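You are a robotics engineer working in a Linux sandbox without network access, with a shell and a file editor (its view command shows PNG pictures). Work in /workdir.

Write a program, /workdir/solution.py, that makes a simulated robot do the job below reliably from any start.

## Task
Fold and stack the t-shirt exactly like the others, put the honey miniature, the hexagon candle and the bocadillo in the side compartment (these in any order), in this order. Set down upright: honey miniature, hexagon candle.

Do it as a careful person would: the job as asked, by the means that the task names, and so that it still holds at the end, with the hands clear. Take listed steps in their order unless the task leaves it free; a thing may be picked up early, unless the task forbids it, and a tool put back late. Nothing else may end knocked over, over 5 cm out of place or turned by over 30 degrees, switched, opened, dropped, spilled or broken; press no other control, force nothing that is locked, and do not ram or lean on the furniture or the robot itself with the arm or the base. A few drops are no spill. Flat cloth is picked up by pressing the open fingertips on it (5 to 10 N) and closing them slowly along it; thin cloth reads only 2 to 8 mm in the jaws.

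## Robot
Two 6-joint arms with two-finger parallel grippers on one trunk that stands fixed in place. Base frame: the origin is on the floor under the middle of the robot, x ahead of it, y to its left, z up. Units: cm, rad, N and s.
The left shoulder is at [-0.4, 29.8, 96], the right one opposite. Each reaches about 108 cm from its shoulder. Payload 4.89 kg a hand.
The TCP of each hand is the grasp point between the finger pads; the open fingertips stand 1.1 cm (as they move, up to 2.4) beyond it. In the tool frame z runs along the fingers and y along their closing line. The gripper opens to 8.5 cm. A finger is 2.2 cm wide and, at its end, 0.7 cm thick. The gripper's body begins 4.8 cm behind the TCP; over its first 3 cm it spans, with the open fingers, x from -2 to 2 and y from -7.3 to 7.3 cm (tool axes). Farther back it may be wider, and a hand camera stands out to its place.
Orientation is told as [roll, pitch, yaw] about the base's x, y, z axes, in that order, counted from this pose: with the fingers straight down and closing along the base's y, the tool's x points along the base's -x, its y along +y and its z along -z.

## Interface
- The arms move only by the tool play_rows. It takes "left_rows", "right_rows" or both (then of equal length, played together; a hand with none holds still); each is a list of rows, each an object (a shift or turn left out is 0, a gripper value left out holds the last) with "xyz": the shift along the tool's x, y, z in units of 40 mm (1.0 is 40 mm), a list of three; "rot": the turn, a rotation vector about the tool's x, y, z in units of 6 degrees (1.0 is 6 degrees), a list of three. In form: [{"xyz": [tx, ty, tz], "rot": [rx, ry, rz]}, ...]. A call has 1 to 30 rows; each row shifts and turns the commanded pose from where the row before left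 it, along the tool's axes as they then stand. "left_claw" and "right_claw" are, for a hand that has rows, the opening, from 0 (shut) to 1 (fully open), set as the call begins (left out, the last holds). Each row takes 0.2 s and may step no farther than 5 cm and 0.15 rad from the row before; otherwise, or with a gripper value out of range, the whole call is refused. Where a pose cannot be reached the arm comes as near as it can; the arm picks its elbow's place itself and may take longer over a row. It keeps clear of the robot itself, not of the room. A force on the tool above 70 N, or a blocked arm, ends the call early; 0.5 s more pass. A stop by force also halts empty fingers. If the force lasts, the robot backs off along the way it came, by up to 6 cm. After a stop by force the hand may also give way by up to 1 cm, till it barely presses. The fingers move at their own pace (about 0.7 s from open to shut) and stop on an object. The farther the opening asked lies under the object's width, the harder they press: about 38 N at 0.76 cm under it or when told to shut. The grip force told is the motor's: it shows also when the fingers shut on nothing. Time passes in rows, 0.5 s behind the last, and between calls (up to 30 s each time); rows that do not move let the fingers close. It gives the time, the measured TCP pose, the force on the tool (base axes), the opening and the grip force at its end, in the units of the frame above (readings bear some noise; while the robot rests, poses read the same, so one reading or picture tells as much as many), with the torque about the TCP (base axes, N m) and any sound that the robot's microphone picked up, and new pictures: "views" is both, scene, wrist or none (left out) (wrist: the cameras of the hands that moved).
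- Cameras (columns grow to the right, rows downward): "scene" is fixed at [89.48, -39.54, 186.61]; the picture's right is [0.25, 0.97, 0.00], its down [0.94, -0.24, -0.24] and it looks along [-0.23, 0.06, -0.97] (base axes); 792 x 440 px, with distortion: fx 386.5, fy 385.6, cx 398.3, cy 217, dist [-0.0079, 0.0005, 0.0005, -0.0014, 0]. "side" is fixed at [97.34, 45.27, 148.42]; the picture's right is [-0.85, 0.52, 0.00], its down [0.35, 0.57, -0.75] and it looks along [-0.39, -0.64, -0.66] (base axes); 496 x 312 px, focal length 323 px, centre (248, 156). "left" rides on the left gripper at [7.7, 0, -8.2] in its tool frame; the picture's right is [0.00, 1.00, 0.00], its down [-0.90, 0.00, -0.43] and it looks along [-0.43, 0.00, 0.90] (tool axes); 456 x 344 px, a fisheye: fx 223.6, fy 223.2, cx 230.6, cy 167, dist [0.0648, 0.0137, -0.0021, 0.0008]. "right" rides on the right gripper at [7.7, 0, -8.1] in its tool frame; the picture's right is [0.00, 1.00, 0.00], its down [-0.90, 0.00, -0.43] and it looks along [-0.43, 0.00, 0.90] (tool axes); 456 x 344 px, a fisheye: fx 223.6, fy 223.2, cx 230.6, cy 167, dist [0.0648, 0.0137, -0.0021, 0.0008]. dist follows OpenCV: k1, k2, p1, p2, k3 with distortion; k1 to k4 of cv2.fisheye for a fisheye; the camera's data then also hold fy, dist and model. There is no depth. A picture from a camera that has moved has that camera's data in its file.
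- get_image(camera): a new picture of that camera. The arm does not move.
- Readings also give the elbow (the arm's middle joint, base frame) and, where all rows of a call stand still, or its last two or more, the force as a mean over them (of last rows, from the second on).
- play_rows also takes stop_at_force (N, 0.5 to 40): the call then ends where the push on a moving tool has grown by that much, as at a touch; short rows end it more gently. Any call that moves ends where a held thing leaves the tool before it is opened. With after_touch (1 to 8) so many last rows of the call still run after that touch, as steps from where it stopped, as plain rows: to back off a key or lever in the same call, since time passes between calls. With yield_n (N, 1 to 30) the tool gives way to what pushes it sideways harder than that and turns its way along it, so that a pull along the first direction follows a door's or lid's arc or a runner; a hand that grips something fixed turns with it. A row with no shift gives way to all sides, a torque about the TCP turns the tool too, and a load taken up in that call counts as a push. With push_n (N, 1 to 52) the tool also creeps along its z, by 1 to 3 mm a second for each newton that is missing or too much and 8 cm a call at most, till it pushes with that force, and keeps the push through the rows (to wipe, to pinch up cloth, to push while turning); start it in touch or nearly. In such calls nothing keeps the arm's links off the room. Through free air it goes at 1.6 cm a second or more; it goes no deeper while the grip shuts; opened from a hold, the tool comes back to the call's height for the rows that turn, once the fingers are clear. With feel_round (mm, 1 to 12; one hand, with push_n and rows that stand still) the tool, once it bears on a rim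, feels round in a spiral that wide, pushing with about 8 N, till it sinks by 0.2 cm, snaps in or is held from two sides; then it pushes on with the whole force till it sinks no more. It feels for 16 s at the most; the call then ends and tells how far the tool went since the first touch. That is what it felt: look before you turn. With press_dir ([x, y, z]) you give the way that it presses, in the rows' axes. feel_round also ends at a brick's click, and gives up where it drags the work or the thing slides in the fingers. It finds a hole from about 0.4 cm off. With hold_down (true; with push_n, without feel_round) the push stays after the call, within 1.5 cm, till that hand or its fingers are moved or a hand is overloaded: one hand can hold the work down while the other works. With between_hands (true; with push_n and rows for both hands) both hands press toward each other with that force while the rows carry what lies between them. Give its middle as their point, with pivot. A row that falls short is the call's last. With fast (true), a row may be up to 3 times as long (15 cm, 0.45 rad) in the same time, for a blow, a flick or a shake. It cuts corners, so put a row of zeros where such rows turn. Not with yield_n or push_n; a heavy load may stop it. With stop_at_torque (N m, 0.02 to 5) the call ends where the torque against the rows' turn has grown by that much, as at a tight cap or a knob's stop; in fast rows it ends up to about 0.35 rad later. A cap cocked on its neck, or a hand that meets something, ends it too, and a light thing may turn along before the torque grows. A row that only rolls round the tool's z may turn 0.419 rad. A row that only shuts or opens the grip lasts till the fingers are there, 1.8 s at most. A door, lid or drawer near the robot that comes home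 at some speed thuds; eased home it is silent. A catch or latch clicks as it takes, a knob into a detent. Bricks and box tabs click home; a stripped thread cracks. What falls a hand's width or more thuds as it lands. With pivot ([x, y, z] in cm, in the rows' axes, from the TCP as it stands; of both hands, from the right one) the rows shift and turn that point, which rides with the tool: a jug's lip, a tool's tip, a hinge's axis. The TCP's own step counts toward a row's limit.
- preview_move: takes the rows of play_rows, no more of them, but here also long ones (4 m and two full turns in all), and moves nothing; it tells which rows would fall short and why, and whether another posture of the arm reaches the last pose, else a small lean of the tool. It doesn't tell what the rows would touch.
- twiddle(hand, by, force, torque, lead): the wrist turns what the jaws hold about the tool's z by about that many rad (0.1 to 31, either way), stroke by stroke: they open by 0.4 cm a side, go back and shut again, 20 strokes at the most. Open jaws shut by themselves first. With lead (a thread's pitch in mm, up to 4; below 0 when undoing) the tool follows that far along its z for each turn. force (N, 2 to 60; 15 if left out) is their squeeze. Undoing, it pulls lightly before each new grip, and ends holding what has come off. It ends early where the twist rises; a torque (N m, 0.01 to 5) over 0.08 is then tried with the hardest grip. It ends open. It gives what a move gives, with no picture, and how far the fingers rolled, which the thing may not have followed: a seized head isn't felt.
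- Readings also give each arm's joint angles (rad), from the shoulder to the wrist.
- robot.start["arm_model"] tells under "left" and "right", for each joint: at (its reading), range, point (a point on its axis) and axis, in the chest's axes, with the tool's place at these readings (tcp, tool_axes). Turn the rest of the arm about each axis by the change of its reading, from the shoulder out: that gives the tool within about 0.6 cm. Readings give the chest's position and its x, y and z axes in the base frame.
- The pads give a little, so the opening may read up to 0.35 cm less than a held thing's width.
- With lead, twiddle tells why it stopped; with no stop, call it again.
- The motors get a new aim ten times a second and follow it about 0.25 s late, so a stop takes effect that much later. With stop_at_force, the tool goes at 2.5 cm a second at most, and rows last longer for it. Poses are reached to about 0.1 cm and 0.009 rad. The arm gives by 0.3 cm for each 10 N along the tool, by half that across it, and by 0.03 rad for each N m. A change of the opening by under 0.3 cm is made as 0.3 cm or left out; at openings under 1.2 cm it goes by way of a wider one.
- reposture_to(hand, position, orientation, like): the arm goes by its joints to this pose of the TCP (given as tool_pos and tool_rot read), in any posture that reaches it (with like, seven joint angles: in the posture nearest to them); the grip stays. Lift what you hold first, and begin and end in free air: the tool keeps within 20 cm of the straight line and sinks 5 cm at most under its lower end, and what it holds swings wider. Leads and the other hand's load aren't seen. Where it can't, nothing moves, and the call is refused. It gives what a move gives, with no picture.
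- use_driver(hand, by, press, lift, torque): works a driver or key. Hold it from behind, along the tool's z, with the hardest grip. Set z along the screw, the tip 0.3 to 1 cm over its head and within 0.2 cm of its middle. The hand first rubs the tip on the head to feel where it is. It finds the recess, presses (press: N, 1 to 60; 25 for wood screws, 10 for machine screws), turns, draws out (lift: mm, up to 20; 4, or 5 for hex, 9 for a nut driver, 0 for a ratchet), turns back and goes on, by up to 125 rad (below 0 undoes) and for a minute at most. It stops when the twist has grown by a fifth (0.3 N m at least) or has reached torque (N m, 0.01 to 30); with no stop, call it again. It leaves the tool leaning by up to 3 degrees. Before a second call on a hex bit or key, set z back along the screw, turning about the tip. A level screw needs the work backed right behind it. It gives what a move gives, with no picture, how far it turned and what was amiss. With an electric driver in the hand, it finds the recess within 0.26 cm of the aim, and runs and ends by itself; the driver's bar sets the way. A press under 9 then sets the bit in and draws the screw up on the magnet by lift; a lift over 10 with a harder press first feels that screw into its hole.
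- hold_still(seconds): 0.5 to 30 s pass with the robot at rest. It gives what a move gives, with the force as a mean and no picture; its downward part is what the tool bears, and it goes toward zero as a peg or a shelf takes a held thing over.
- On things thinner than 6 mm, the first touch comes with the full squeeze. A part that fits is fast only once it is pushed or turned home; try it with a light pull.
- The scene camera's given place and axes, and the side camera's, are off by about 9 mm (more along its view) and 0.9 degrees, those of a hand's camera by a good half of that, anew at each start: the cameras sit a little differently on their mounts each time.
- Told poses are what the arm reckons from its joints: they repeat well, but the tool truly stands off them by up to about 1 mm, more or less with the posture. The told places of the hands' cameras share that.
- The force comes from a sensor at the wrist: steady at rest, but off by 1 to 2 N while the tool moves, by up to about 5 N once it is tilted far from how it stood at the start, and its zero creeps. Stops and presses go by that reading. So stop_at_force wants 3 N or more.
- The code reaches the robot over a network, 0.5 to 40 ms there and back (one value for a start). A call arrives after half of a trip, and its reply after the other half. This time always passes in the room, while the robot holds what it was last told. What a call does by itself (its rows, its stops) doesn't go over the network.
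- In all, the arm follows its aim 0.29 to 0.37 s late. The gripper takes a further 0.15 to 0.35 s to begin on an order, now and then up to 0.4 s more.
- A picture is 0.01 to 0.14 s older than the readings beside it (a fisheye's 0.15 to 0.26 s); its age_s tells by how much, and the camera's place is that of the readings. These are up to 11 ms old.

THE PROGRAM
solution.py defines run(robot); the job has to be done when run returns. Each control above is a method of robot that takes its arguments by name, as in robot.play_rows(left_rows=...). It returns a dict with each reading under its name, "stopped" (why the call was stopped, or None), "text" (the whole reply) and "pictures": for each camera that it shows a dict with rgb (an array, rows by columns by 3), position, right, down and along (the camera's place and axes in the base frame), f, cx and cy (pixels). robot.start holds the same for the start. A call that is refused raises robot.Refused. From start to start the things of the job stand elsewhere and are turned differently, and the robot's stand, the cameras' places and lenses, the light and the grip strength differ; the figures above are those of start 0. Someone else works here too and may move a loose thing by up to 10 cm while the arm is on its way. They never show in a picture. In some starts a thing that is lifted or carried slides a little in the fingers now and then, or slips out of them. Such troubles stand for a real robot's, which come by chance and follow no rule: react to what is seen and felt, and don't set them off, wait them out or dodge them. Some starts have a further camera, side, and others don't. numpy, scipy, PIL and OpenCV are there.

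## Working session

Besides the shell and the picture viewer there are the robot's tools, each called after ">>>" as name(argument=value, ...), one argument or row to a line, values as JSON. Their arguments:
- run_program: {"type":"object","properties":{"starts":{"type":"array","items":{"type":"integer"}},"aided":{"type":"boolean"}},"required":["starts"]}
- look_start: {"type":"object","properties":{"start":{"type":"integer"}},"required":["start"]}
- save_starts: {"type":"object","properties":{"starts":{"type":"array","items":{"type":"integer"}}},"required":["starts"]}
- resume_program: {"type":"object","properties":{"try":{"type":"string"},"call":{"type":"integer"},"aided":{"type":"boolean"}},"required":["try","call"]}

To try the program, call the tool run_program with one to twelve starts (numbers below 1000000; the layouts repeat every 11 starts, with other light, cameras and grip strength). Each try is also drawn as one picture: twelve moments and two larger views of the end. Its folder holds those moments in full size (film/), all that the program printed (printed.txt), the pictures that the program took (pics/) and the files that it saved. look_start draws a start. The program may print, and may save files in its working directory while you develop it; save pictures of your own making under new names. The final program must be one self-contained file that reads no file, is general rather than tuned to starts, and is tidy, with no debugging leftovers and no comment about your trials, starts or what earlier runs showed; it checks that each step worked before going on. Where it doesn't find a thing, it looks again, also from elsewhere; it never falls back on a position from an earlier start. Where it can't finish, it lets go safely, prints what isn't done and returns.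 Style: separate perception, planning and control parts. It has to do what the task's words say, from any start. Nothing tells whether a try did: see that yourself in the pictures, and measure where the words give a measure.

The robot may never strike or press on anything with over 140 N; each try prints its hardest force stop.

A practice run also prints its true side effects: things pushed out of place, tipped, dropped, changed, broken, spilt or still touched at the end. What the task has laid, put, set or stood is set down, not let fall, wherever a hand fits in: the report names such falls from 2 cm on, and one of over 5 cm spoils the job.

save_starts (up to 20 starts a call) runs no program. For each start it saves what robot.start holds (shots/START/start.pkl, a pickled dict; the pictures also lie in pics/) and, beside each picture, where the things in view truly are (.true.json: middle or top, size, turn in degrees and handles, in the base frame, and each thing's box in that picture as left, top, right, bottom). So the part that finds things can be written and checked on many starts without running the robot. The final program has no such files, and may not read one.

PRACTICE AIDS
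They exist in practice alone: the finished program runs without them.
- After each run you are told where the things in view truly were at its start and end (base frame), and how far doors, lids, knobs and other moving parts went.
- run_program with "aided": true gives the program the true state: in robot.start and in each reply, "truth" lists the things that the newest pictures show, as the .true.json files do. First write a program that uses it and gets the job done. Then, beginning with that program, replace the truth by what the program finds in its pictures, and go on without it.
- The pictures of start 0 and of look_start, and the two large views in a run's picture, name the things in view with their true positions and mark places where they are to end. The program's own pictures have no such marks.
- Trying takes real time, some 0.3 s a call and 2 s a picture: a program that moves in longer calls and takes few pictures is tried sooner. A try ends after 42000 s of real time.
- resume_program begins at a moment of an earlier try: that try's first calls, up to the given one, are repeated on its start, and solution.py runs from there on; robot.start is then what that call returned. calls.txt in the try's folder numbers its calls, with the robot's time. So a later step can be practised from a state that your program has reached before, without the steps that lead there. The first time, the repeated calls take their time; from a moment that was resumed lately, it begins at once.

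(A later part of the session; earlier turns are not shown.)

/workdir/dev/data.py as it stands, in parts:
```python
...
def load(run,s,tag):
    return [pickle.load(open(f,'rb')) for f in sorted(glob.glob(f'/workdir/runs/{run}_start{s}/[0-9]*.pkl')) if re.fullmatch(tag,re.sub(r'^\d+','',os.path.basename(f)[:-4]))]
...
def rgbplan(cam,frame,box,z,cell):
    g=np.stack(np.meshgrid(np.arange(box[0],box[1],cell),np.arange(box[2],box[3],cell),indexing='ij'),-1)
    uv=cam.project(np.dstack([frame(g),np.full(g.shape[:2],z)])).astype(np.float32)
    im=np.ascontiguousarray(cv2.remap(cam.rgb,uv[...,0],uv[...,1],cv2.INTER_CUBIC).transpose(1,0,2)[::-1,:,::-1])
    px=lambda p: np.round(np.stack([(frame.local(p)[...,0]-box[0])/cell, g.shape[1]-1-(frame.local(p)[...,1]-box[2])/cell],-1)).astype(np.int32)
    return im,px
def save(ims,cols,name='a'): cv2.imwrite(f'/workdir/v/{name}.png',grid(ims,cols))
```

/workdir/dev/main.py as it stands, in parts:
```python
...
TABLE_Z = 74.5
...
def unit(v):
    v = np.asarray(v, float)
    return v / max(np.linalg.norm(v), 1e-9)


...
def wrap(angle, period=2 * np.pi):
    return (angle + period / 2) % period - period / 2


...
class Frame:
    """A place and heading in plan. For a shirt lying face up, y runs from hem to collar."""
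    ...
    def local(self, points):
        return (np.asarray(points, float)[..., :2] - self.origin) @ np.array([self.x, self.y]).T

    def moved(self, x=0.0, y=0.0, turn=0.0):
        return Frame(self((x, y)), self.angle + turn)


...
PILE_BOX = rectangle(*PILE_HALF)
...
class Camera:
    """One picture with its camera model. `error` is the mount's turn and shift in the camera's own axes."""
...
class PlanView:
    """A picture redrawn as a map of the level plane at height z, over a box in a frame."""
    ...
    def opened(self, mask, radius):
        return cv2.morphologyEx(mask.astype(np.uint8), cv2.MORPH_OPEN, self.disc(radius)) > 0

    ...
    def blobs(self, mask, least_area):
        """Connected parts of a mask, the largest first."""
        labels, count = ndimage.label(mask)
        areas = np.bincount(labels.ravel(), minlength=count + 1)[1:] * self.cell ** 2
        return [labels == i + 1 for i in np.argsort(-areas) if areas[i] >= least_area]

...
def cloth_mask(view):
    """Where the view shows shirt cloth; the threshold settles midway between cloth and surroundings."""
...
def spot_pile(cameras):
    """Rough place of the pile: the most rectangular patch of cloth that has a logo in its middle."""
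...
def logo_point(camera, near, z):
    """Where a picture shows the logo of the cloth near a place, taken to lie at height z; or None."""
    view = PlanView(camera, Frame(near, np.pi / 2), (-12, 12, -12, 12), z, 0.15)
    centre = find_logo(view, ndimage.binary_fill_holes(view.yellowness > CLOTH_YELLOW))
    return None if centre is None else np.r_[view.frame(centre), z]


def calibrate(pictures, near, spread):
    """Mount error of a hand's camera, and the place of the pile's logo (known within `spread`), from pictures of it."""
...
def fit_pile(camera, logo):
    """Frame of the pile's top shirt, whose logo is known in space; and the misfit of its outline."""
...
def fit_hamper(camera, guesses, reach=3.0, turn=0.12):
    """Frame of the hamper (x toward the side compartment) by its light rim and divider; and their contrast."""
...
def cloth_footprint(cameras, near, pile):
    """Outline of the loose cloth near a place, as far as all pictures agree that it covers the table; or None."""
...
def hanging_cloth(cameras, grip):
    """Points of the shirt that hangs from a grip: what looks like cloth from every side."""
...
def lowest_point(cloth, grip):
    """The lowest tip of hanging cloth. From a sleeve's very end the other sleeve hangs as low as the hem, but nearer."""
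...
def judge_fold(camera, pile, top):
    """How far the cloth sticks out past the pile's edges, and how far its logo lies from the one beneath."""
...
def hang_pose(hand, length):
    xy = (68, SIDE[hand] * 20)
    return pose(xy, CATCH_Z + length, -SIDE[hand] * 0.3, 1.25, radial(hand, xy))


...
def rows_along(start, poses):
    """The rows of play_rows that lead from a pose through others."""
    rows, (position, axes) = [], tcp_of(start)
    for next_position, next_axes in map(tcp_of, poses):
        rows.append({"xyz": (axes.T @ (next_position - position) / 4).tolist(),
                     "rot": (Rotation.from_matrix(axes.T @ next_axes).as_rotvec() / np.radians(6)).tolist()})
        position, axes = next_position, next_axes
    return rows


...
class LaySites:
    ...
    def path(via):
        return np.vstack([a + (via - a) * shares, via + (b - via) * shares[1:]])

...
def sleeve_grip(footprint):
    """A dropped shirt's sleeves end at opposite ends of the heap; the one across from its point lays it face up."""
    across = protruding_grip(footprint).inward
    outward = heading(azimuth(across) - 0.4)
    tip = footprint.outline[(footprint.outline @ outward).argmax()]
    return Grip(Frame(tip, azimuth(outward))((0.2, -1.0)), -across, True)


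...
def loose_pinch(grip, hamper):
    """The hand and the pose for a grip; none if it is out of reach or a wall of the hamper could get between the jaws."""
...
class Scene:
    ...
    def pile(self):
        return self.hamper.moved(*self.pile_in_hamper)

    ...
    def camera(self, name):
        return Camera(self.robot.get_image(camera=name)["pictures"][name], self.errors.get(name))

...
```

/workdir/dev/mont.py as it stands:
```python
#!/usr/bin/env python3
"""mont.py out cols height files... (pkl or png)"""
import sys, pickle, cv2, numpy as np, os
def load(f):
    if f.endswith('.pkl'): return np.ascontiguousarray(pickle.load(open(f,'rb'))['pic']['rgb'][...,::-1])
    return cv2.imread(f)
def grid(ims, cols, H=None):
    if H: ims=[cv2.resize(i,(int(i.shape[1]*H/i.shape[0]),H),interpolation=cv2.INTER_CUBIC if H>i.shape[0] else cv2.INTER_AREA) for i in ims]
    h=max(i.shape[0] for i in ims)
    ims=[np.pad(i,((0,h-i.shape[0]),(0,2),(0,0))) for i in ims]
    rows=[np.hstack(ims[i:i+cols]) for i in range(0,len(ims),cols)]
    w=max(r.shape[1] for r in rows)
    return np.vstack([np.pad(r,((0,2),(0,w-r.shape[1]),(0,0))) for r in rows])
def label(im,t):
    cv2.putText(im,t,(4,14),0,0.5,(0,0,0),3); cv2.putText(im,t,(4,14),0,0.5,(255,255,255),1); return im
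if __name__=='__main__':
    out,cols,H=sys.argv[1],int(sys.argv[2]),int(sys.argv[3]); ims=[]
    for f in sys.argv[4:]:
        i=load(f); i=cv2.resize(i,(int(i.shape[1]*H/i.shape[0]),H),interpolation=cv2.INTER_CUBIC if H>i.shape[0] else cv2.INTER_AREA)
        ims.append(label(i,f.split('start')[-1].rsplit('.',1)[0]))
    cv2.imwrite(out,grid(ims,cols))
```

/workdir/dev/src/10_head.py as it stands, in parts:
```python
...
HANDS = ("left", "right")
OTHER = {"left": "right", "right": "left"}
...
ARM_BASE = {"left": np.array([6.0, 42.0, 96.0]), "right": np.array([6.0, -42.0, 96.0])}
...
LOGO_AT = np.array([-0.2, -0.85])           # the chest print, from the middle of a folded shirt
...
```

```bash
cd /workdir/dev; cat > off.py <<'EOF'
"""offline view of a self-contained run from its pics folder"""
from data import *
from main import *
import json
from PIL import Image
class Run:
    def __init__(s, run, start):
        s.dir=f'/workdir/runs/{run}_start{start}'; s.names=sorted(os.path.basename(f)[:-4] for f in glob.glob(s.dir+'/pics/*.png')); s.err={}
        cache=s.dir+'/off.pkl'
        if os.path.exists(cache): s.err,s.logo,s.pile,s.hamper=pickle.load(open(cache,'rb')); return
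        rough=spot_pile([s.cam(n) for n in s.names if 0<int(n[:3])<6]); logo,spread=np.r_[rough,TABLE_Z+4.2],(5,5,.25)
        rest=[n for n in s.names if int(n[:3])>=6]
        for k in (0,8):
            hand=rest[k][4:]; s.err[hand],logo=calibrate([s.pic(n) for n in rest[k:k+8]],logo,spread); spread=.1
        s.logo=logo; c=s.cam(rest[7]); s.pile,_=fit_pile(c,logo); s.hamper,_=fit_hamper(c,[s.pile.moved(4.7),s.pile.moved(-4.7,0,np.pi)])
        pickle.dump((s.err,s.logo,s.pile,s.hamper),open(cache,'wb'))
    def name(s,n): return n if isinstance(n,str) else next(m for m in s.names if int(m[:3])==n)
    def pic(s,n):
        n=s.name(n); p=json.load(open(f'{s.dir}/pics/{n}.json')); p['rgb']=np.array(Image.open(f'{s.dir}/pics/{n}.png').convert('RGB')); return p
    def cam(s,n): n=s.name(n); return Camera(s.pic(n),s.err.get(n[4:]))
    def img(s,n,w=320):
        im=s.pic(n)['rgb'][...,::-1]; return label(cv2.resize(im,(w,int(w*344/456)),interpolation=cv2.INTER_AREA),s.name(n))
EOF
cat > t74.py <<'EOF'
from off import *
r=Run('025',3302); tip=np.array([79.7,-14.6]); near=np.array([77.2,-4.7])
fp=cloth_footprint([r.cam(61),r.cam(64)],near,r.pile); g=sleeve_grip(fp); print(g,loose_pinch(g,r.hamper))
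ims=[]
for n in (61,64):
    im,px=rgbplan(r.cam(n),Frame(near,np.pi/2),(-20,20,-20,20),75,0.0625)
    for p in px(fp.outline): cv2.circle(im,tuple(map(int,p)),1,(255,0,0),-1)
    cv2.circle(im,tuple(map(int,px(g.place))),5,(0,0,255),2); cv2.circle(im,tuple(map(int,px(tip))),5,(0,255,0),2); ims.append(im)
a=grid(ims,2); b=grid([r.img(n) for n in (85,87,89,92,94,97,100,102,104,114,117,119,121,134,136,138)],4)
cv2.imwrite('/workdir/v/a.png',a); cv2.imwrite('/workdir/v/b.png',b)
EOF
python t74.py; sed -n '60,135p' ../runs/025_start3302/calls.txt | tr '\n' ';' | sed 's/play_rows/p/g; s/get_image/IMG/g'
```

```text
Grip(place=array([74.4 ,  3.31]), inward=array([ 0.82, -0.57]), on_sleeve=True) ('right', array([74.4 ,  3.31, 74.18,  2.53,  0.  , -0.  ]))
60 91.2 s p;61 92.8 s p;62 93.9 s p;63 96.5 s p;64 98.0 s p;65 104.6 s p;66 107.1 s p;67 108.5 s p;68 109.8 s p;69 111.8 s p;70 111.8 s IMG;71 114.9 s p;72 114.9 s IMG;73 116.7 s p;74 116.7 s IMG;75 118.6 s p;76 118.6 s IMG;77 120.5 s p;78 120.5 s IMG;79 122.1 s p;80 123.5 s p;81 123.6 s IMG;82 125.4 s p;83 125.4 s IMG;84 127.3 s p;85 127.3 s IMG;86 129.1 s p;87 129.1 s IMG;88 132.4 s p;89 134.2 s p;90 138.7 s p;91 140.8 s p;92 142.2 s p;93 146.5 s p;94 147.9 s p;95 147.9 s IMG;96 149.8 s p;97 149.8 s IMG;98 151.7 s p;99 151.7 s IMG;100 153.5 s p;101 153.5 s IMG;102 155.8 s p;103 157.7 s p;104 161.3 s p;105 162.2 s p;106 168.0 s p;107 170.4 s p;108 171.7 s p;109 175.7 s p;110 177.2 s p;111 177.2 s IMG;112 179.1 s p;113 179.1 s IMG;114 181.2 s p;115 181.2 s IMG;116 183.1 s p;117 183.1 s IMG;118 185.4 s p;119 187.5 s p;120 190.7 s p;121 191.6 s p;122 192.4 s p;123 196.5 s p;124 197.9 s p;125 199.1 s p;126 201.4 s p;127 201.4 s IMG;128 204.4 s p;129 204.4 s IMG;130 207.1 s p;131 208.2 s p;132 213.2 s p;133 213.2 s IMG;134 213.3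 s IMG;135 213.3 s IMG;
```

View /workdir/v/a.png

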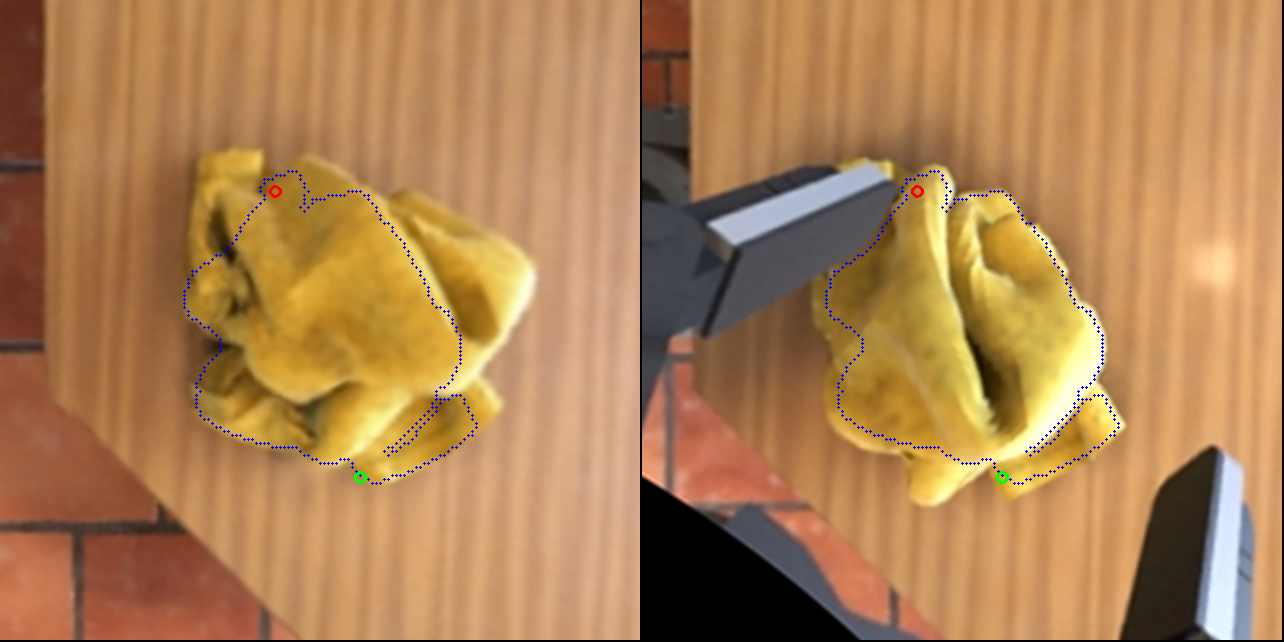

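View /workdir/v/b.png

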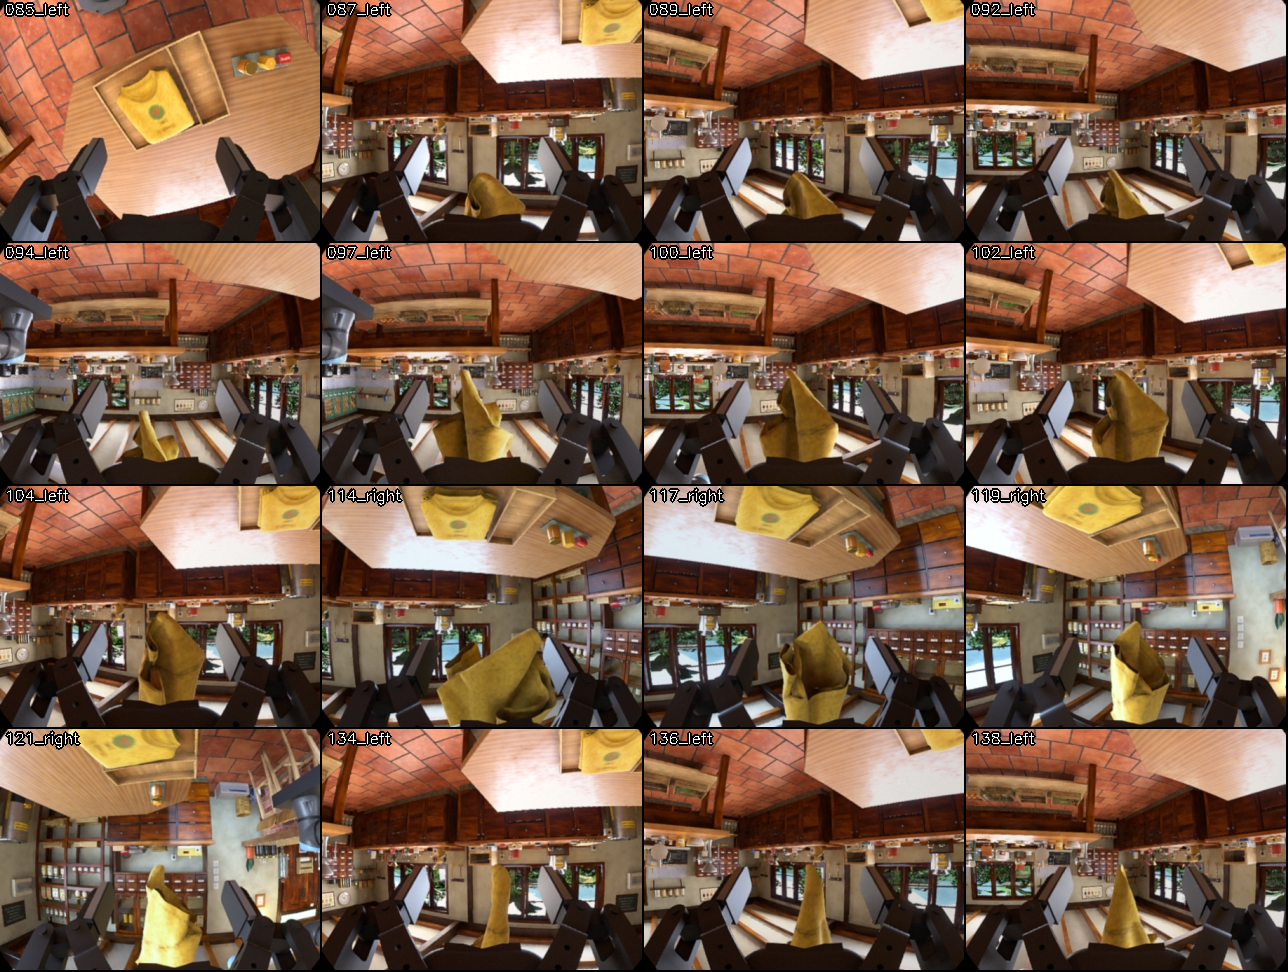

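```bash
cd /workdir/dev; cat > t75.py <<'EOF'
from off import *
r=Run('025',3302); ims=[]
hamper,c=fit_hamper(r.cam(85),[Frame((76,17),np.radians(187))],11,.5); pile=hamper.moved(*r.hamper.local(r.pile.origin),wrap(r.pile.angle-r.hamper.angle)); print(hamper.origin,np.degrees(hamper.angle),c)
for n in (152,164,173,232,282,384,395,404,467):
    im,px=rgbplan(r.cam(n),Frame((85,-10),0),(-50,45,-38,38),75,0.225); ims.append(label(im,str(n)))
cv2.imwrite('/workdir/v/a.png',grid(ims,3)); ims=[]
for n in (307,332,334,336):
    im,px=rgbplan(r.cam(n),pile,(-30,20,-20,20),80.5,0.08); cv2.polylines(im,[px(pile(PILE_BOX))],True,(255,0,0)); ims.append(label(im,str(n))); print(judge_fold(r.cam(n),pile,r.logo[2]+.5))
cv2.imwrite('/workdir/v/b.png',grid(ims,2))
EOF
python t75.py
```

```text
[75.61 17.71] 186.2360562731589 0.06532149016857147
(13.350000000000005, 6.53492550836387)
(2.900000000000034, 1.6277255721210817)
(2.5000000000000355, 2.224786938791686)
(2.700000000000035, 2.180797408401755)
```

View /workdir/v/a.png

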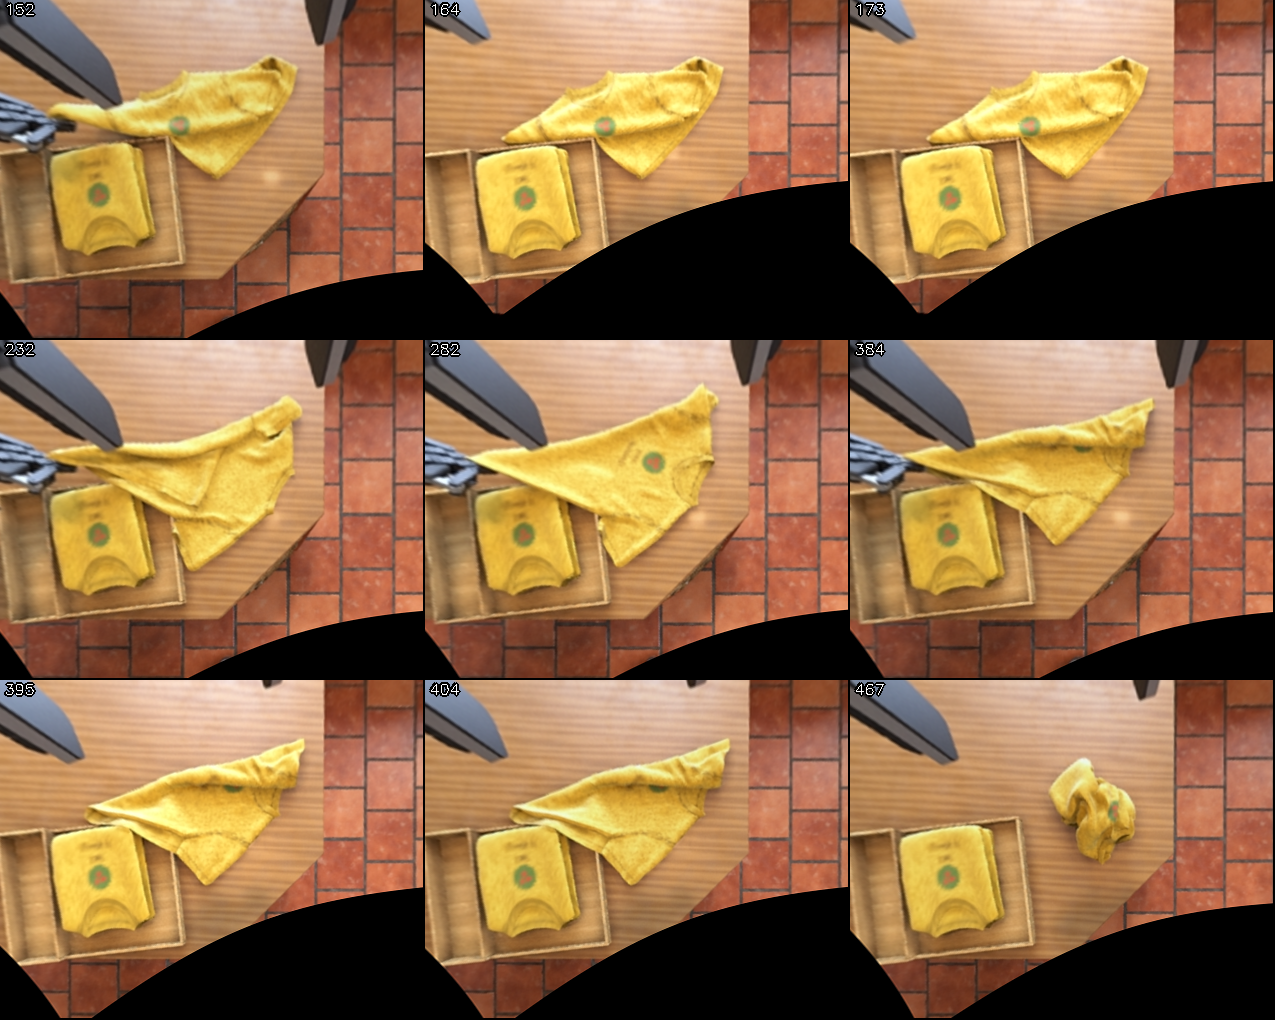

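View /workdir/v/b.png

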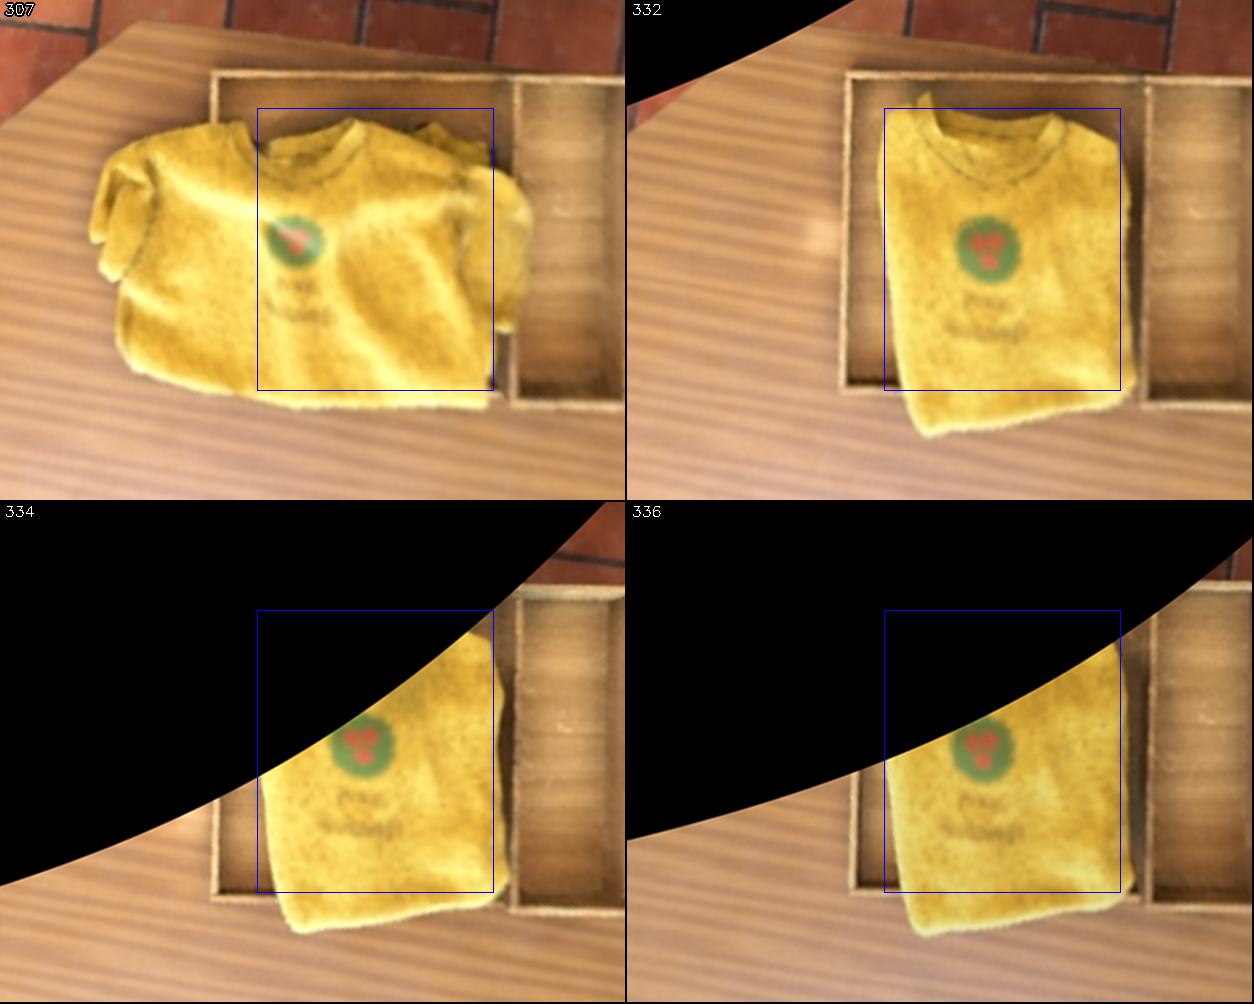

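```bash
cd /workdir/dev; cat > folds.py <<'EOF'
"""final folds of a self-contained run: python folds.py run starts..."""
from off import *
import sys
ims=[]
for s in sys.argv[2:]:
    r=Run(sys.argv[1],s); found=[]
    for n in r.names[::-1]:
        c=r.cam(n)
        if n[4:] in HANDS and 116<c.position[2]<128:
            h,k=fit_hamper(c,[r.hamper],3,.1)
            if k>.045: found.append((n,c,h)); break
    if not found: print(s,'none'); continue
    n,c,h=found[0]; pile=h.moved(*r.hamper.local(r.pile.origin),wrap(r.pile.angle-r.hamper.angle)); top=r.logo[2]+.5
    view=PlanView(c,pile,(-16,16,-17,17),top+1.5,.1); b=view.blobs(view.opened(cloth_mask(view),.3),200)[0]; g=view.grid[b]
    lg=logo_point(c,pile(LOGO_AT),top+2.5)
    print(s,n,'x',np.array([g[:,0].min(),g[:,0].max()]),'y',np.array([g[:,1].min(),g[:,1].max()]),'size',np.ptp(g,axis=0),'logo',None if lg is None else pile.local(lg)-LOGO_AT)
    im,px=rgbplan(c,pile,(-15,15,-16,16),top+1.5,.095); cv2.polylines(im,[px(pile(PILE_BOX))],True,(255,0,0)); ims.append(label(im,str(s)))
save(ims,4)
EOF
python folds.py 025 3300 3301 3303 3304 3305 3306 3307 3308 3309 3310 3302
```

```text
3300 244_left x [-9.6 10.6] y [-10.7  11.8] size [20.2 22.5] logo [-0.29  1.66]
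3301 221_left x [-9.4 10.7] y [-11.8  11.2] size [20.1 23. ] logo [-0.35  0.86]
3303 194_right x [-10.1   9.7] y [-13.3  11.1] size [19.8 24.4] logo [-0.59  0.38]
3304 192_right x [-9.5  9.6] y [-11.5  12.5] size [19.1 24. ] logo [-0.8   1.64]
3305 192_right x [-8.8 10.2] y [-12.2  11.3] size [19.  23.5] logo [-0.42  0.9 ]
3306 189_right x [-9.1  9.8] y [-11.7  11.6] size [18.9 23.3] logo [-0.44  1.25]
3307 220_left x [-9.1 10.9] y [-11.4  11. ] size [20.  22.4] logo [-0.02  0.72]
3308 198_right x [-10.6   9.7] y [-11.9  11.5] size [20.3 23.4] logo [-0.98  0.92]
3309 217_left x [-9.2 11. ] y [-11.7  10.7] size [20.2 22.4] logo [-0.31  0.79]
3310 219_left x [-9.7 10.5] y [-11.7  11.2] size [20.2 22.9] logo [-0.6   1.24]
3302 541_left x [-7.  10.6] y [-9.1 11.7] size [17.6 20.8] logo [1.47 1.24]
```

View /workdir/v/a.png

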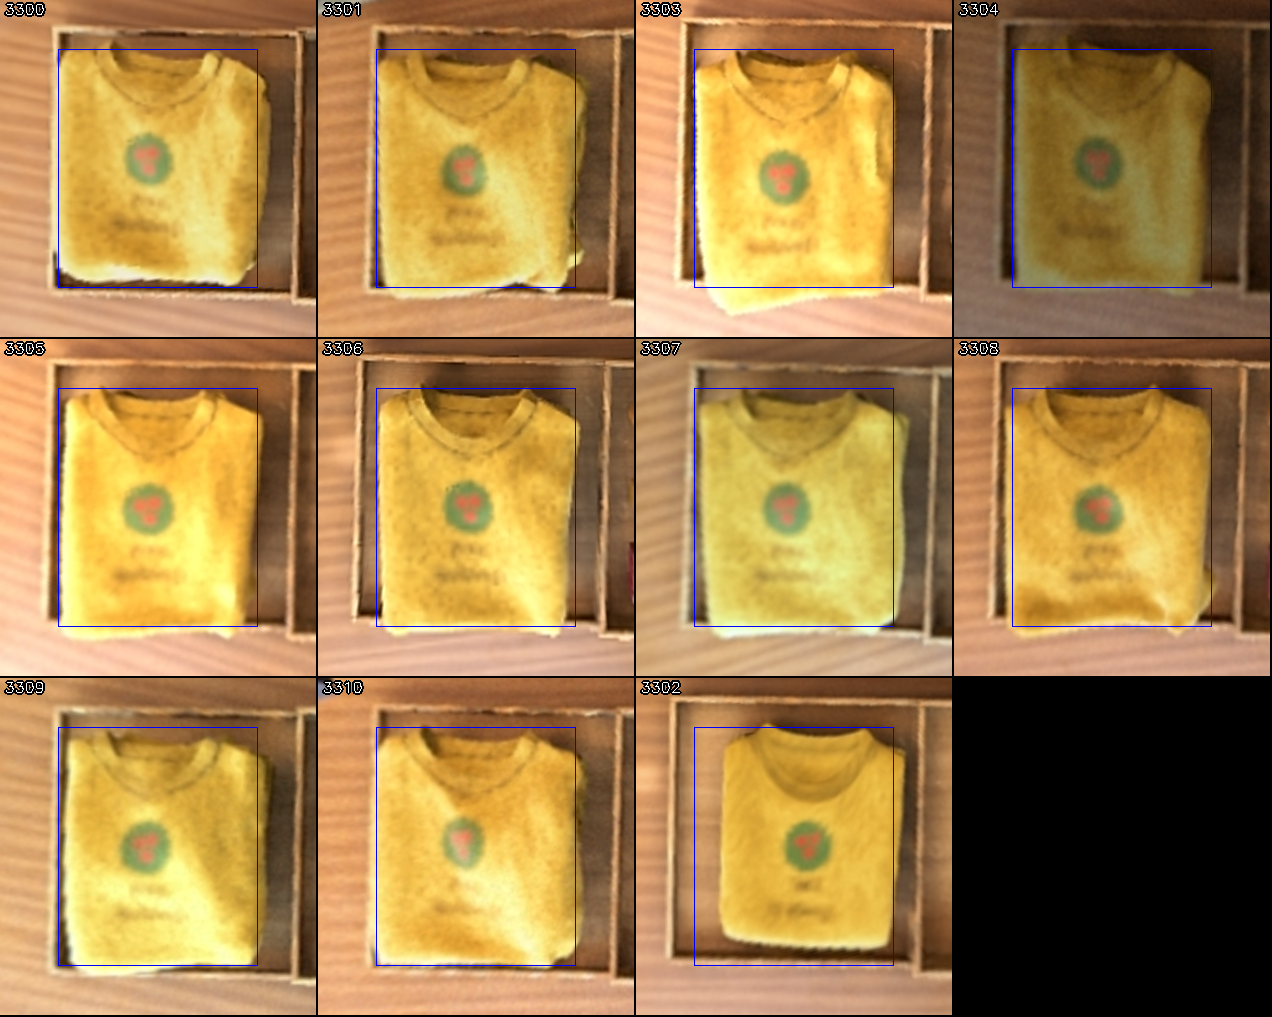

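```bash
cd /workdir/dev; cat t43.py; echo ------; cat t55.py; ls ../runs/022_start669/*.pkl | xargs -n1 basename | tr '\n' ' '
```

```text
from main import *; from data import *
import sys
for run in sys.argv[1:]:
  for dd in sorted(glob.glob(f'/workdir/runs/{run}_start*')):
    s=dd.split('start')[-1]; out=''
    for d in load(run,s,'fold_sides_right'):
        P=Frame(*d['pile']); l=logo_point(Camera(d['pic'],d['error']),P((-6.7,0)),d['pile_z']+.6); out+=' dbl '+(str(P.local(l).round(1)) if l is not None else 'None')
    for d in load(run,s,'(is_neat|check_fold)_right'):
        P=Frame(*d['pile']); cam=Camera(d['pic'],d['error']); top=d['pile_z']; view = PlanView(cam, P, (-24, 24, -24, 24), top + 1.5, 0.2)
        g=view.grid[view.blobs(view.opened(cloth_mask(view), 0.4),200)[0]]; l=logo_point(cam,P(LOGO_AT),top+2.5); t=truth([d],'yellow t-shirt'); c=P.local(np.array(t['corners']))
        out+=f" | seen {g.min(0).round(1)}{g.max(0).round(1)} logo {None if l is None else P.local(l).round(1)} true {c.min(0).round(1)}{c.max(0).round(1)}"
    if out: print(s,out)
------
import sys; from data import *
for run in sys.argv[1:]:
  for dd in sorted(glob.glob(f'/workdir/runs/{run}_start*')):
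    s=dd.split('start')[-1]; L=open(dd+'/log.txt').read()
    for blk in L.split('> take_shoulders')[1:]:
        a,_,b=blk.partition('take_shoulders'); W=lambda t:re.findall(r'w([\d.]+) R.* w([\d.]+)',t)
        p=[w for l in a.split('\n') if ' pinch ' in l for w in W(l)]; st=[w for l in b.split('lay_double')[1].split('\n') if 'stretch' in l for w in W(l)] if '> lay_double' in b else []
        fs=b.split('> fold_sides')[1].split('_pat')[0] if '> fold_sides' in b else ''
        print(s,'shoulders',*['/'.join(x) for x in p],'| held',*['/'.join(x) for x in st[-1:]],'| line',*['/'.join(w) for l in fs.split('\n') if ' pinch ' in l for w in W(l)],'| held',*['/'.join(w) for l in fs.split('\n') if 'stretch' in l for w in W(l)])
000overlooks_scene.pkl 001overlooks_right.pkl 002overlooks_left.pkl 003overlooks_side.pkl 004measure_pile_right.pkl 005measure_pile_right.pkl 006measure_pile_right.pkl 007measure_pile_right.pkl 008measure_pile_right.pkl 009measure_pile_right.pkl 010measure_pile_right.pkl 011measure_pile_right.pkl 012measure_pile_left.pkl 013measure_pile_left.pkl 014measure_pile_left.pkl 015measure_pile_left.pkl 016measure_pile_left.pkl 017measure_pile_left.pkl 018measure_pile_left.pkl 019measure_pile_left.pkl 020find_gifts_right.pkl 021find_gifts_right.pkl 022find_gifts_right.pkl 023overlooks_scene.pkl 024overlooks_right.pkl 025overlooks_left.pkl 026overlooks_side.pkl 027find_shirt_right.pkl 028find_shirt_right.pkl 029bring_left.pkl 030catch_lowest_left.pkl 031catch_lowest_left.pkl 032catch_lowest_left.pkl 033catch_lowest_left.pkl 034stretch_lay_out_scene.pkl 035stretch_lay_out_side.pkl 036check_lay_right.pkl 037stretch_lay_double_scene.pkl 038stretch_lay_double_side.pkl 039fold_sides_right.pkl 040stretch_fold_sides_scene.pkl 041stretch_fold_sides_side.pkl 042check_fold_right.pkl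 043check_fold_right.pkl 044check_fold_right.pkl 045check_fold_right.pkl 046pack_right.pkl 047find_gifts_right.pkl 048find_gifts_right.pkl 049find_gifts_right.pkl 050inspect_right.pkl 051inspect_right.pkl 052inspect_right.pkl 053inspect_right.pkl 054inspect_right.pkl 055inspect_right.pkl 056bring_left.pkl 057end_scene.pkl 058end_side.pkl 
```

```bash
cd /workdir/dev; python t43.py 018 022 | cut -c1-200; python t55.py 022; cat > t76.py <<'EOF'
from off import *
items=[]
def fin(cam,P,top):
    view = PlanView(cam, P, (-24, 24, -24, 24), top + 1.5, 0.2); g=view.grid[view.blobs(view.opened(cloth_mask(view), 0.4),200)[0]]
    return g[g[:,0]<-4,1].min(), g[g[:,0]>4,1].min(), g[g[:,0]<0,1].max()
for dd in sorted(glob.glob('/workdir/runs/022_start*')):
    s=dd.split('start')[-1]; a=load('022',s,'fold_sides_right')[0]; b=load('022',s,'check_fold_right')[0]; P=Frame(*a['pile'])
    items.append((fin(Camera(b['pic'],b['error']),P,a['pile_z']),s,Camera(a['pic'],a['error']),P))
for s in (3300,3301,3302,3303,3304,3305,3306,3307,3308,3309,3310):
    r=Run('025',s); nums=[int(n[:3]) for n in r.names]
    k=[i for i in range(1,len(nums)-1) if r.names[i].endswith('right') and nums[i]-nums[i-1]>19 and nums[i+1]-nums[i]>19 and nums[i]>90][0]
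    c=r.cam(r.names[k+1]); h=r.hamper
    if s%11 in (0,1,2,7,9,10):
        j=[n for n in r.names if int(n[:3])>70 and n.endswith('left')][0]; cj=r.cam(j); g=cj.position[:2]+16*unit(cj.position[:2]-ARM_BASE['left'][:2])
        h=fit_hamper(cj,[Frame(g,np.radians(205))],11,.5)[0]
    h=fit_hamper(c,[h],1,.03)[0]; P=h.moved(*r.hamper.local(r.pile.origin),wrap(r.pile.angle-r.hamper.angle))
    items.append((fin(c,P,r.logo[2]+.5),str(s),r.cam(r.names[k]),P))
items.sort(key=lambda i:i[0][0]); ims=[]
for f,s,c,P in items:
    im,px=rgbplan(c,P,(-28,16,-16,15),79.8,.14); cv2.polylines(im,[px(P(PILE_BOX))],True,(255,0,0)); ims.append(label(im,f'{s} L{f[0]:.1f} R{f[1]:.1f} T{f[2]:.1f}'))
save(ims,4)
EOF
python t76.py
```

```text
550  dbl [-6.2 -0.6] | seen [ -9.6 -11.4][10.2 11.4] logo [-0.9  0.3] true [ -9.5 -11.2][ 9.9 10. ]
551  dbl [-6.7 -0.6] | seen [ -9.6 -11. ][10.2 12. ] logo [-0.9  0.4] true [ -9.7 -10.7][10.3 10.4]
552  dbl [-6.8 -0.2] | seen [ -9.2 -11.2][10.2 11.6] logo [-1.3  0.6] true [ -9.4 -10.6][ 9.1 10.9]
553  dbl [-7.1 -0.3] dbl [-7.2  0.2] | seen [ -9.2 -11.6][ 9.8 11.4] logo [-0.   0.4] true [ -8.9 -11.3][ 9.5 10. ] | seen [ -8.8 -13.2][ 9.4 11.8] logo [-0.8  0. ] true [ -9.1 -13.1][ 8.9 10.3]
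554  dbl [-7.3 -0.3] dbl [-6.6  0.5] | seen [-10.8 -12.4][ 9.8 10.6] logo [-0.6 -0. ] true [-10.3 -12.4][9.5 8.8] | seen [-14.6 -11.8][ 8.8 11.4] logo [-0.   0.3] true [ -8.1 -11.7][ 8.8 10.8] | seen 
555  dbl [-7.  0.] | seen [ -9.  -11.8][ 9.6 10.6] logo [-0.7 -0.2] true [ -9.2 -11.7][9.2 9.5]
558  dbl [-6.3 -0.7] | seen [ -9.4 -10.8][10.6 11.2] logo [0.6 0. ] true [-9.6 -9.2][10.1  8.8]
559  dbl [-7.  -0.4] | seen [ -9.4 -12.2][11.2 11.8] logo [0.4 0.7] true [ -9.1 -11.2][11.5 10.7]
560  dbl [-5.9 -1.1] | seen [ -9.2 -11.2][ 9.6 12. ] logo [-1.   0.8] true [ -8.8 -10.4][ 9.5 11.5]
660  dbl [-6.2 -0.1] | seen [ -9.4 -12.4][ 9.2 11.4] logo [-0.9  0.2] true [ -9.6 -11.8][8.9 9.8]
661  dbl [-6.9 -0.4] | seen [ -9.2 -10.8][10.2 12.2] logo [-0.2  1.5] true [ -8.4 -10.6][ 8.7 11.3] | seen [ -9.2 -10.4][10.4 12. ] logo [-0.2  1.4] true [ -8.4 -10.6][ 8.7 11.3]
662  dbl [-6.9 -0.3] | seen [ -9.  -11.6][10.  11.6] logo [-1.1  0.7] true [ -8.8 -10.4][ 8.4 11.4]
663  dbl [-6.1 -0.5] | seen [ -8.8 -12. ][ 9.6 11. ] logo [-0.7  0.5] true [ -8.7 -11.3][9.6 9.8]
664  dbl [-6.3 -0.1] | seen [ -9.  -11.2][10.6 12. ] logo [-0.4  0.8] true [ -8.8 -11.2][11.  10.9]
665  dbl [-6.7 -0.1] | seen [ -9.6 -12.6][10.  11.6] logo [-0.6  0.2] true [ -9.1 -12.4][ 9.3 10.8]
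666  dbl [-7.5 -0.3] | seen [ -9.4 -11.4][10.4 11.8] logo [-0.3  0.7] true [ -9.4 -10.6][10.2 10.7]
667  dbl [-6.4 -1. ] | seen [ -9.4 -11. ][ 9.8 11.8] logo [-1.2 -0.2] true [ -9.2 -11.3][ 8.3 11.1]
668  dbl [-6.9 -0.3] | seen [ -9.8 -11.6][ 9.6 11.4] logo [-0.7 -0.1] true [ -9.9 -11.2][9.1 9.5]
669  dbl [-6.3 -0.5] | seen [ -9.8 -14.2][ 9.2 11. ] logo [-1.  -0.1] true [ -8.6 -12.2][8.9 9.8] | seen [ -9.8 -13.6][ 9.2 10.6] logo [-1. -0.] true [ -8.6 -12.2][8.9 9.8] | seen [ -9.8 -13.8][ 9.2 1
670  dbl [-6.3 -0.7] | seen [ -9.2 -12.2][ 9.4 11.6] logo [-1.4  0.2] true [ -8.3 -11.7][ 8.3 10.7]
673  dbl [-6.5 -0.2] | seen [ -9.4 -12.2][10.4 11. ] logo [-1. -0.] true [ -9.3 -10.8][ 8.7 10.2]
660 shoulders 0.23/3.39 0.23/0.23 | held 0.23/0.23 | line 0.64/5.57 0.64/0.64 | held 0.61/0.61 0.61/0.61
661 shoulders 0.25/3.39 0.25/0.2 | held 0.25/0.2 | line 0.48/5.52 0.48/0.59 | held 0.48/0.59 0.48/0.59
662 shoulders 0.23/3.48 0.23/0.29 | held 0.23/0.23 | line 0.6/5.6 0.6/0.68 | held 0.52/0.68
663 shoulders 0.25/3.46 0.25/0.25 | held 0.25/0.25 | line 0.61/5.4 0.61/0.61 0.58/0.68 | held 0.58/0.65
664 shoulders 0.23/3.37 0.23/0.23 | held 0.23/0.23 | line 0.63/5.61 0.63/0.79 0.63/0.63 | held 0.59/0.59
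665 shoulders 0.25/3.44 0.25/0.31 | held 0.25/0.31 | line 0.48/5.57 0.48/0.67 | held 0.48/0.64 0.48/0.64
666 shoulders 0.24/3.4 0.24/0.2 | held 0.24/0.2 | line 0.53/5.56 0.53/0.55 0.53/0.6 | held 0.53/0.6
667 shoulders 0.21/3.39 0.21/0.21 | held 0.21/0.21 | line 0.77/5.56 0.73/0.73 | held 0.73/0.73
668 shoulders 0.24/3.39 0.24/0.21 | held 0.24/0.21 | line 0.45/5.56 0.45/0.63 | held 0.45/0.59 0.45/0.59
669 shoulders 0.24/3.36 0.24/0.19 | held 0.24/0.19 | line 0.6/5.57 0.6/0.48 | held 0.6/0.43
670 shoulders 0.24/3.48 0.24/0.24 | held 0.24/0.24 | line 0.64/5.61 0.64/0.53 | held 0.59/0.53
673 shoulders 0.23/3.38 0.23/0.23 | held 0.23/0.23 | line 0.72/5.59 0.72/0.46 | held 0.65/0.46 0.65/0.46
```

View /workdir/v/a.png

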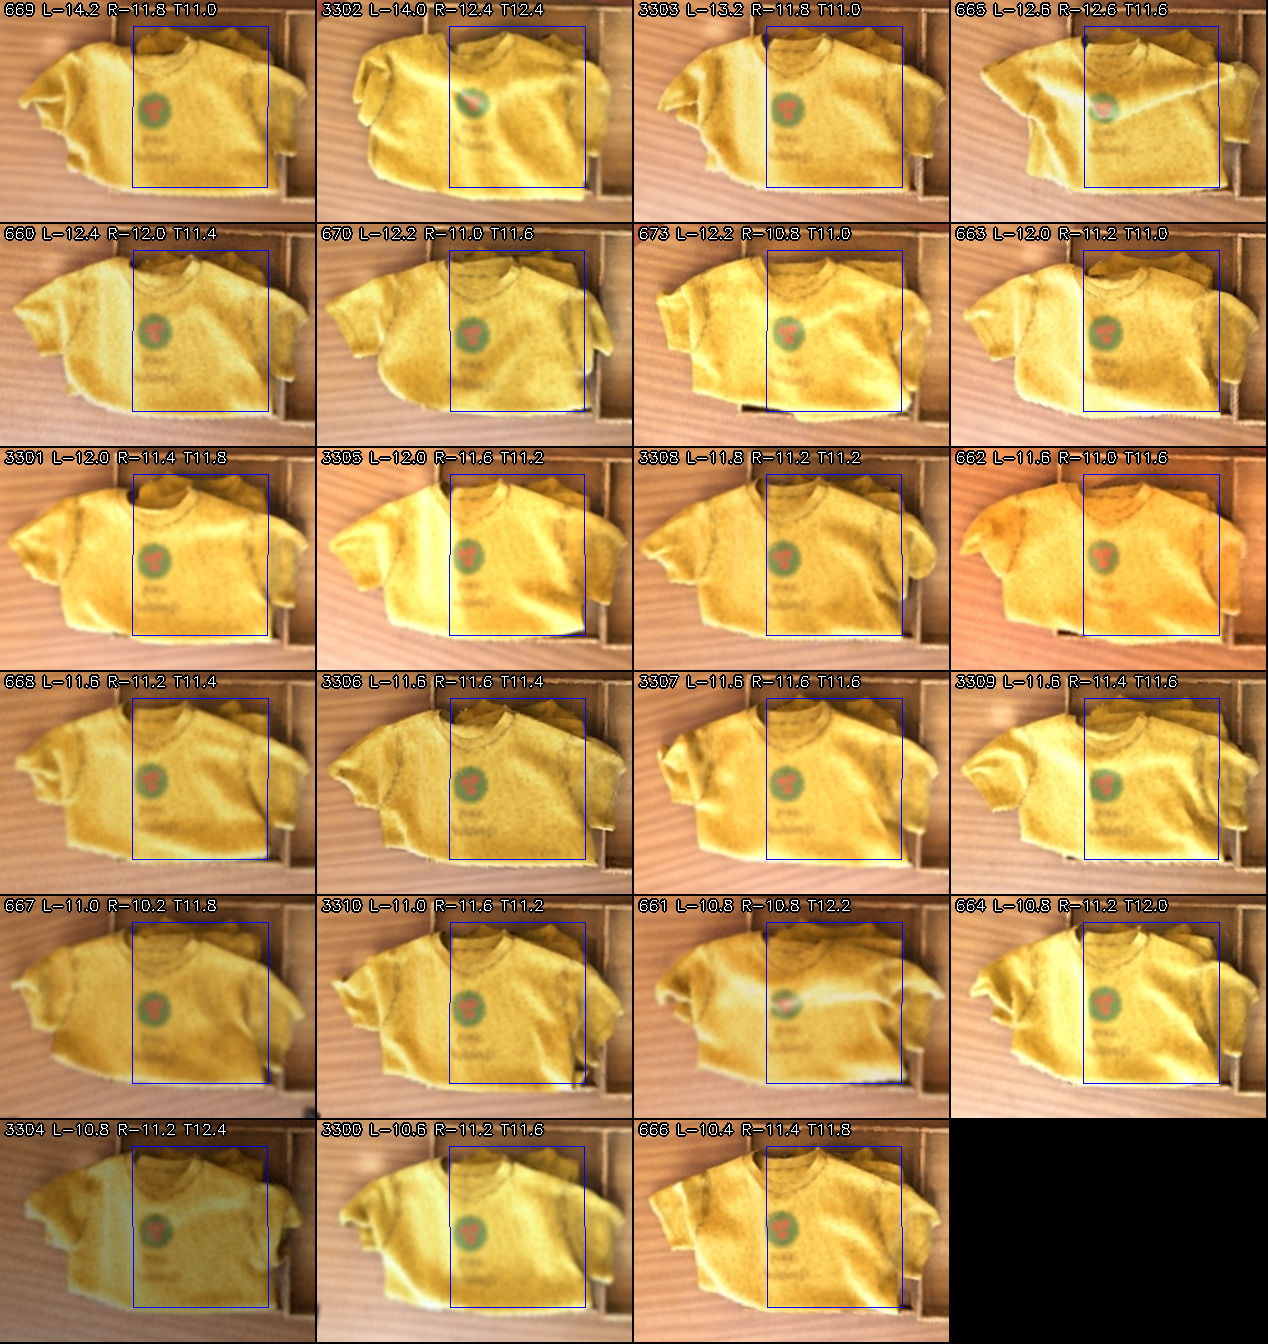

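```bash
cd /workdir/dev; cat > t77.py <<'EOF'
from off import *
r=Run('025',3302); N=[int(n[:3]) for n in r.names]
groups=[(87,89,92,94),(97,100,102,104),(114,117,119,121),(134,136,138,140),(189,191,193,195),(198,200,203,205),(214,216,218,220),(249,251,253,255),(264,266,268,270),(352,354,356,358),(367,369,371,373),(418,420,422,424),(426,428,430,432),(481,483,485,487),(495,497,499,501),(512,514,516,518)]
for g in groups:
    g=[n for n in g if n in N]; hand=r.name(g[0])[4:]; top=hang_pose(OTHER[hand],45)
    c=hanging_cloth([r.cam(n) for n in g],top); print(g,hand,None if c is None else lowest_point(c,top)-top[:3])
print(r.names[-14:])
save([r.img(n) for n in (418,420,422,424,481,483,485,487,495,497,499,501,512,514,516,518) if n in N],4)
EOF
python t77.py
```

```text
[87, 89, 92, 94] left [ -1.68   1.68 -36.6 ]
[97, 100, 102, 104] left [ -1.48   1.24 -45.  ]
[114, 117, 119, 121] right [  3.12  -0.59 -41.8 ]
[134, 136, 138, 140] left [ -0.98   3.85 -43.4 ]
[189, 191, 193, 195] left [ -1.52   0.88 -37.8 ]
[198, 200, 203, 205] left [ -0.96   0.51 -46.2 ]
[214, 216, 218, 220] right [ -6.52  -2.74 -44.2 ]
[249, 251, 253, 255] left [  4.37   1.22 -47.  ]
[264, 266, 268, 270] right [  2.96  -0.47 -44.2 ]
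[352, 354, 356, 358] left [ -4.65  -3.28 -45.  ]
[367, 369, 371, 373] right [  2.47   1.16 -45.4 ]
[418, 420, 422, 424] left None
[426, 428, 430, 432] left None
[481, 483, 485, 487] left [  1.42   1.71 -45.8 ]
[495, 497, 499, 501] right [ -4.98  -0.55 -43.  ]
[512, 514, 516, 518] left [ -0.81   3.56 -43.8 ]
['469_right', '481_left', '483_left', '485_left', '487_left', '495_right', '497_right', '499_right', '501_right', '512_left', '514_left', '516_left', '518_left', '541_left']
```

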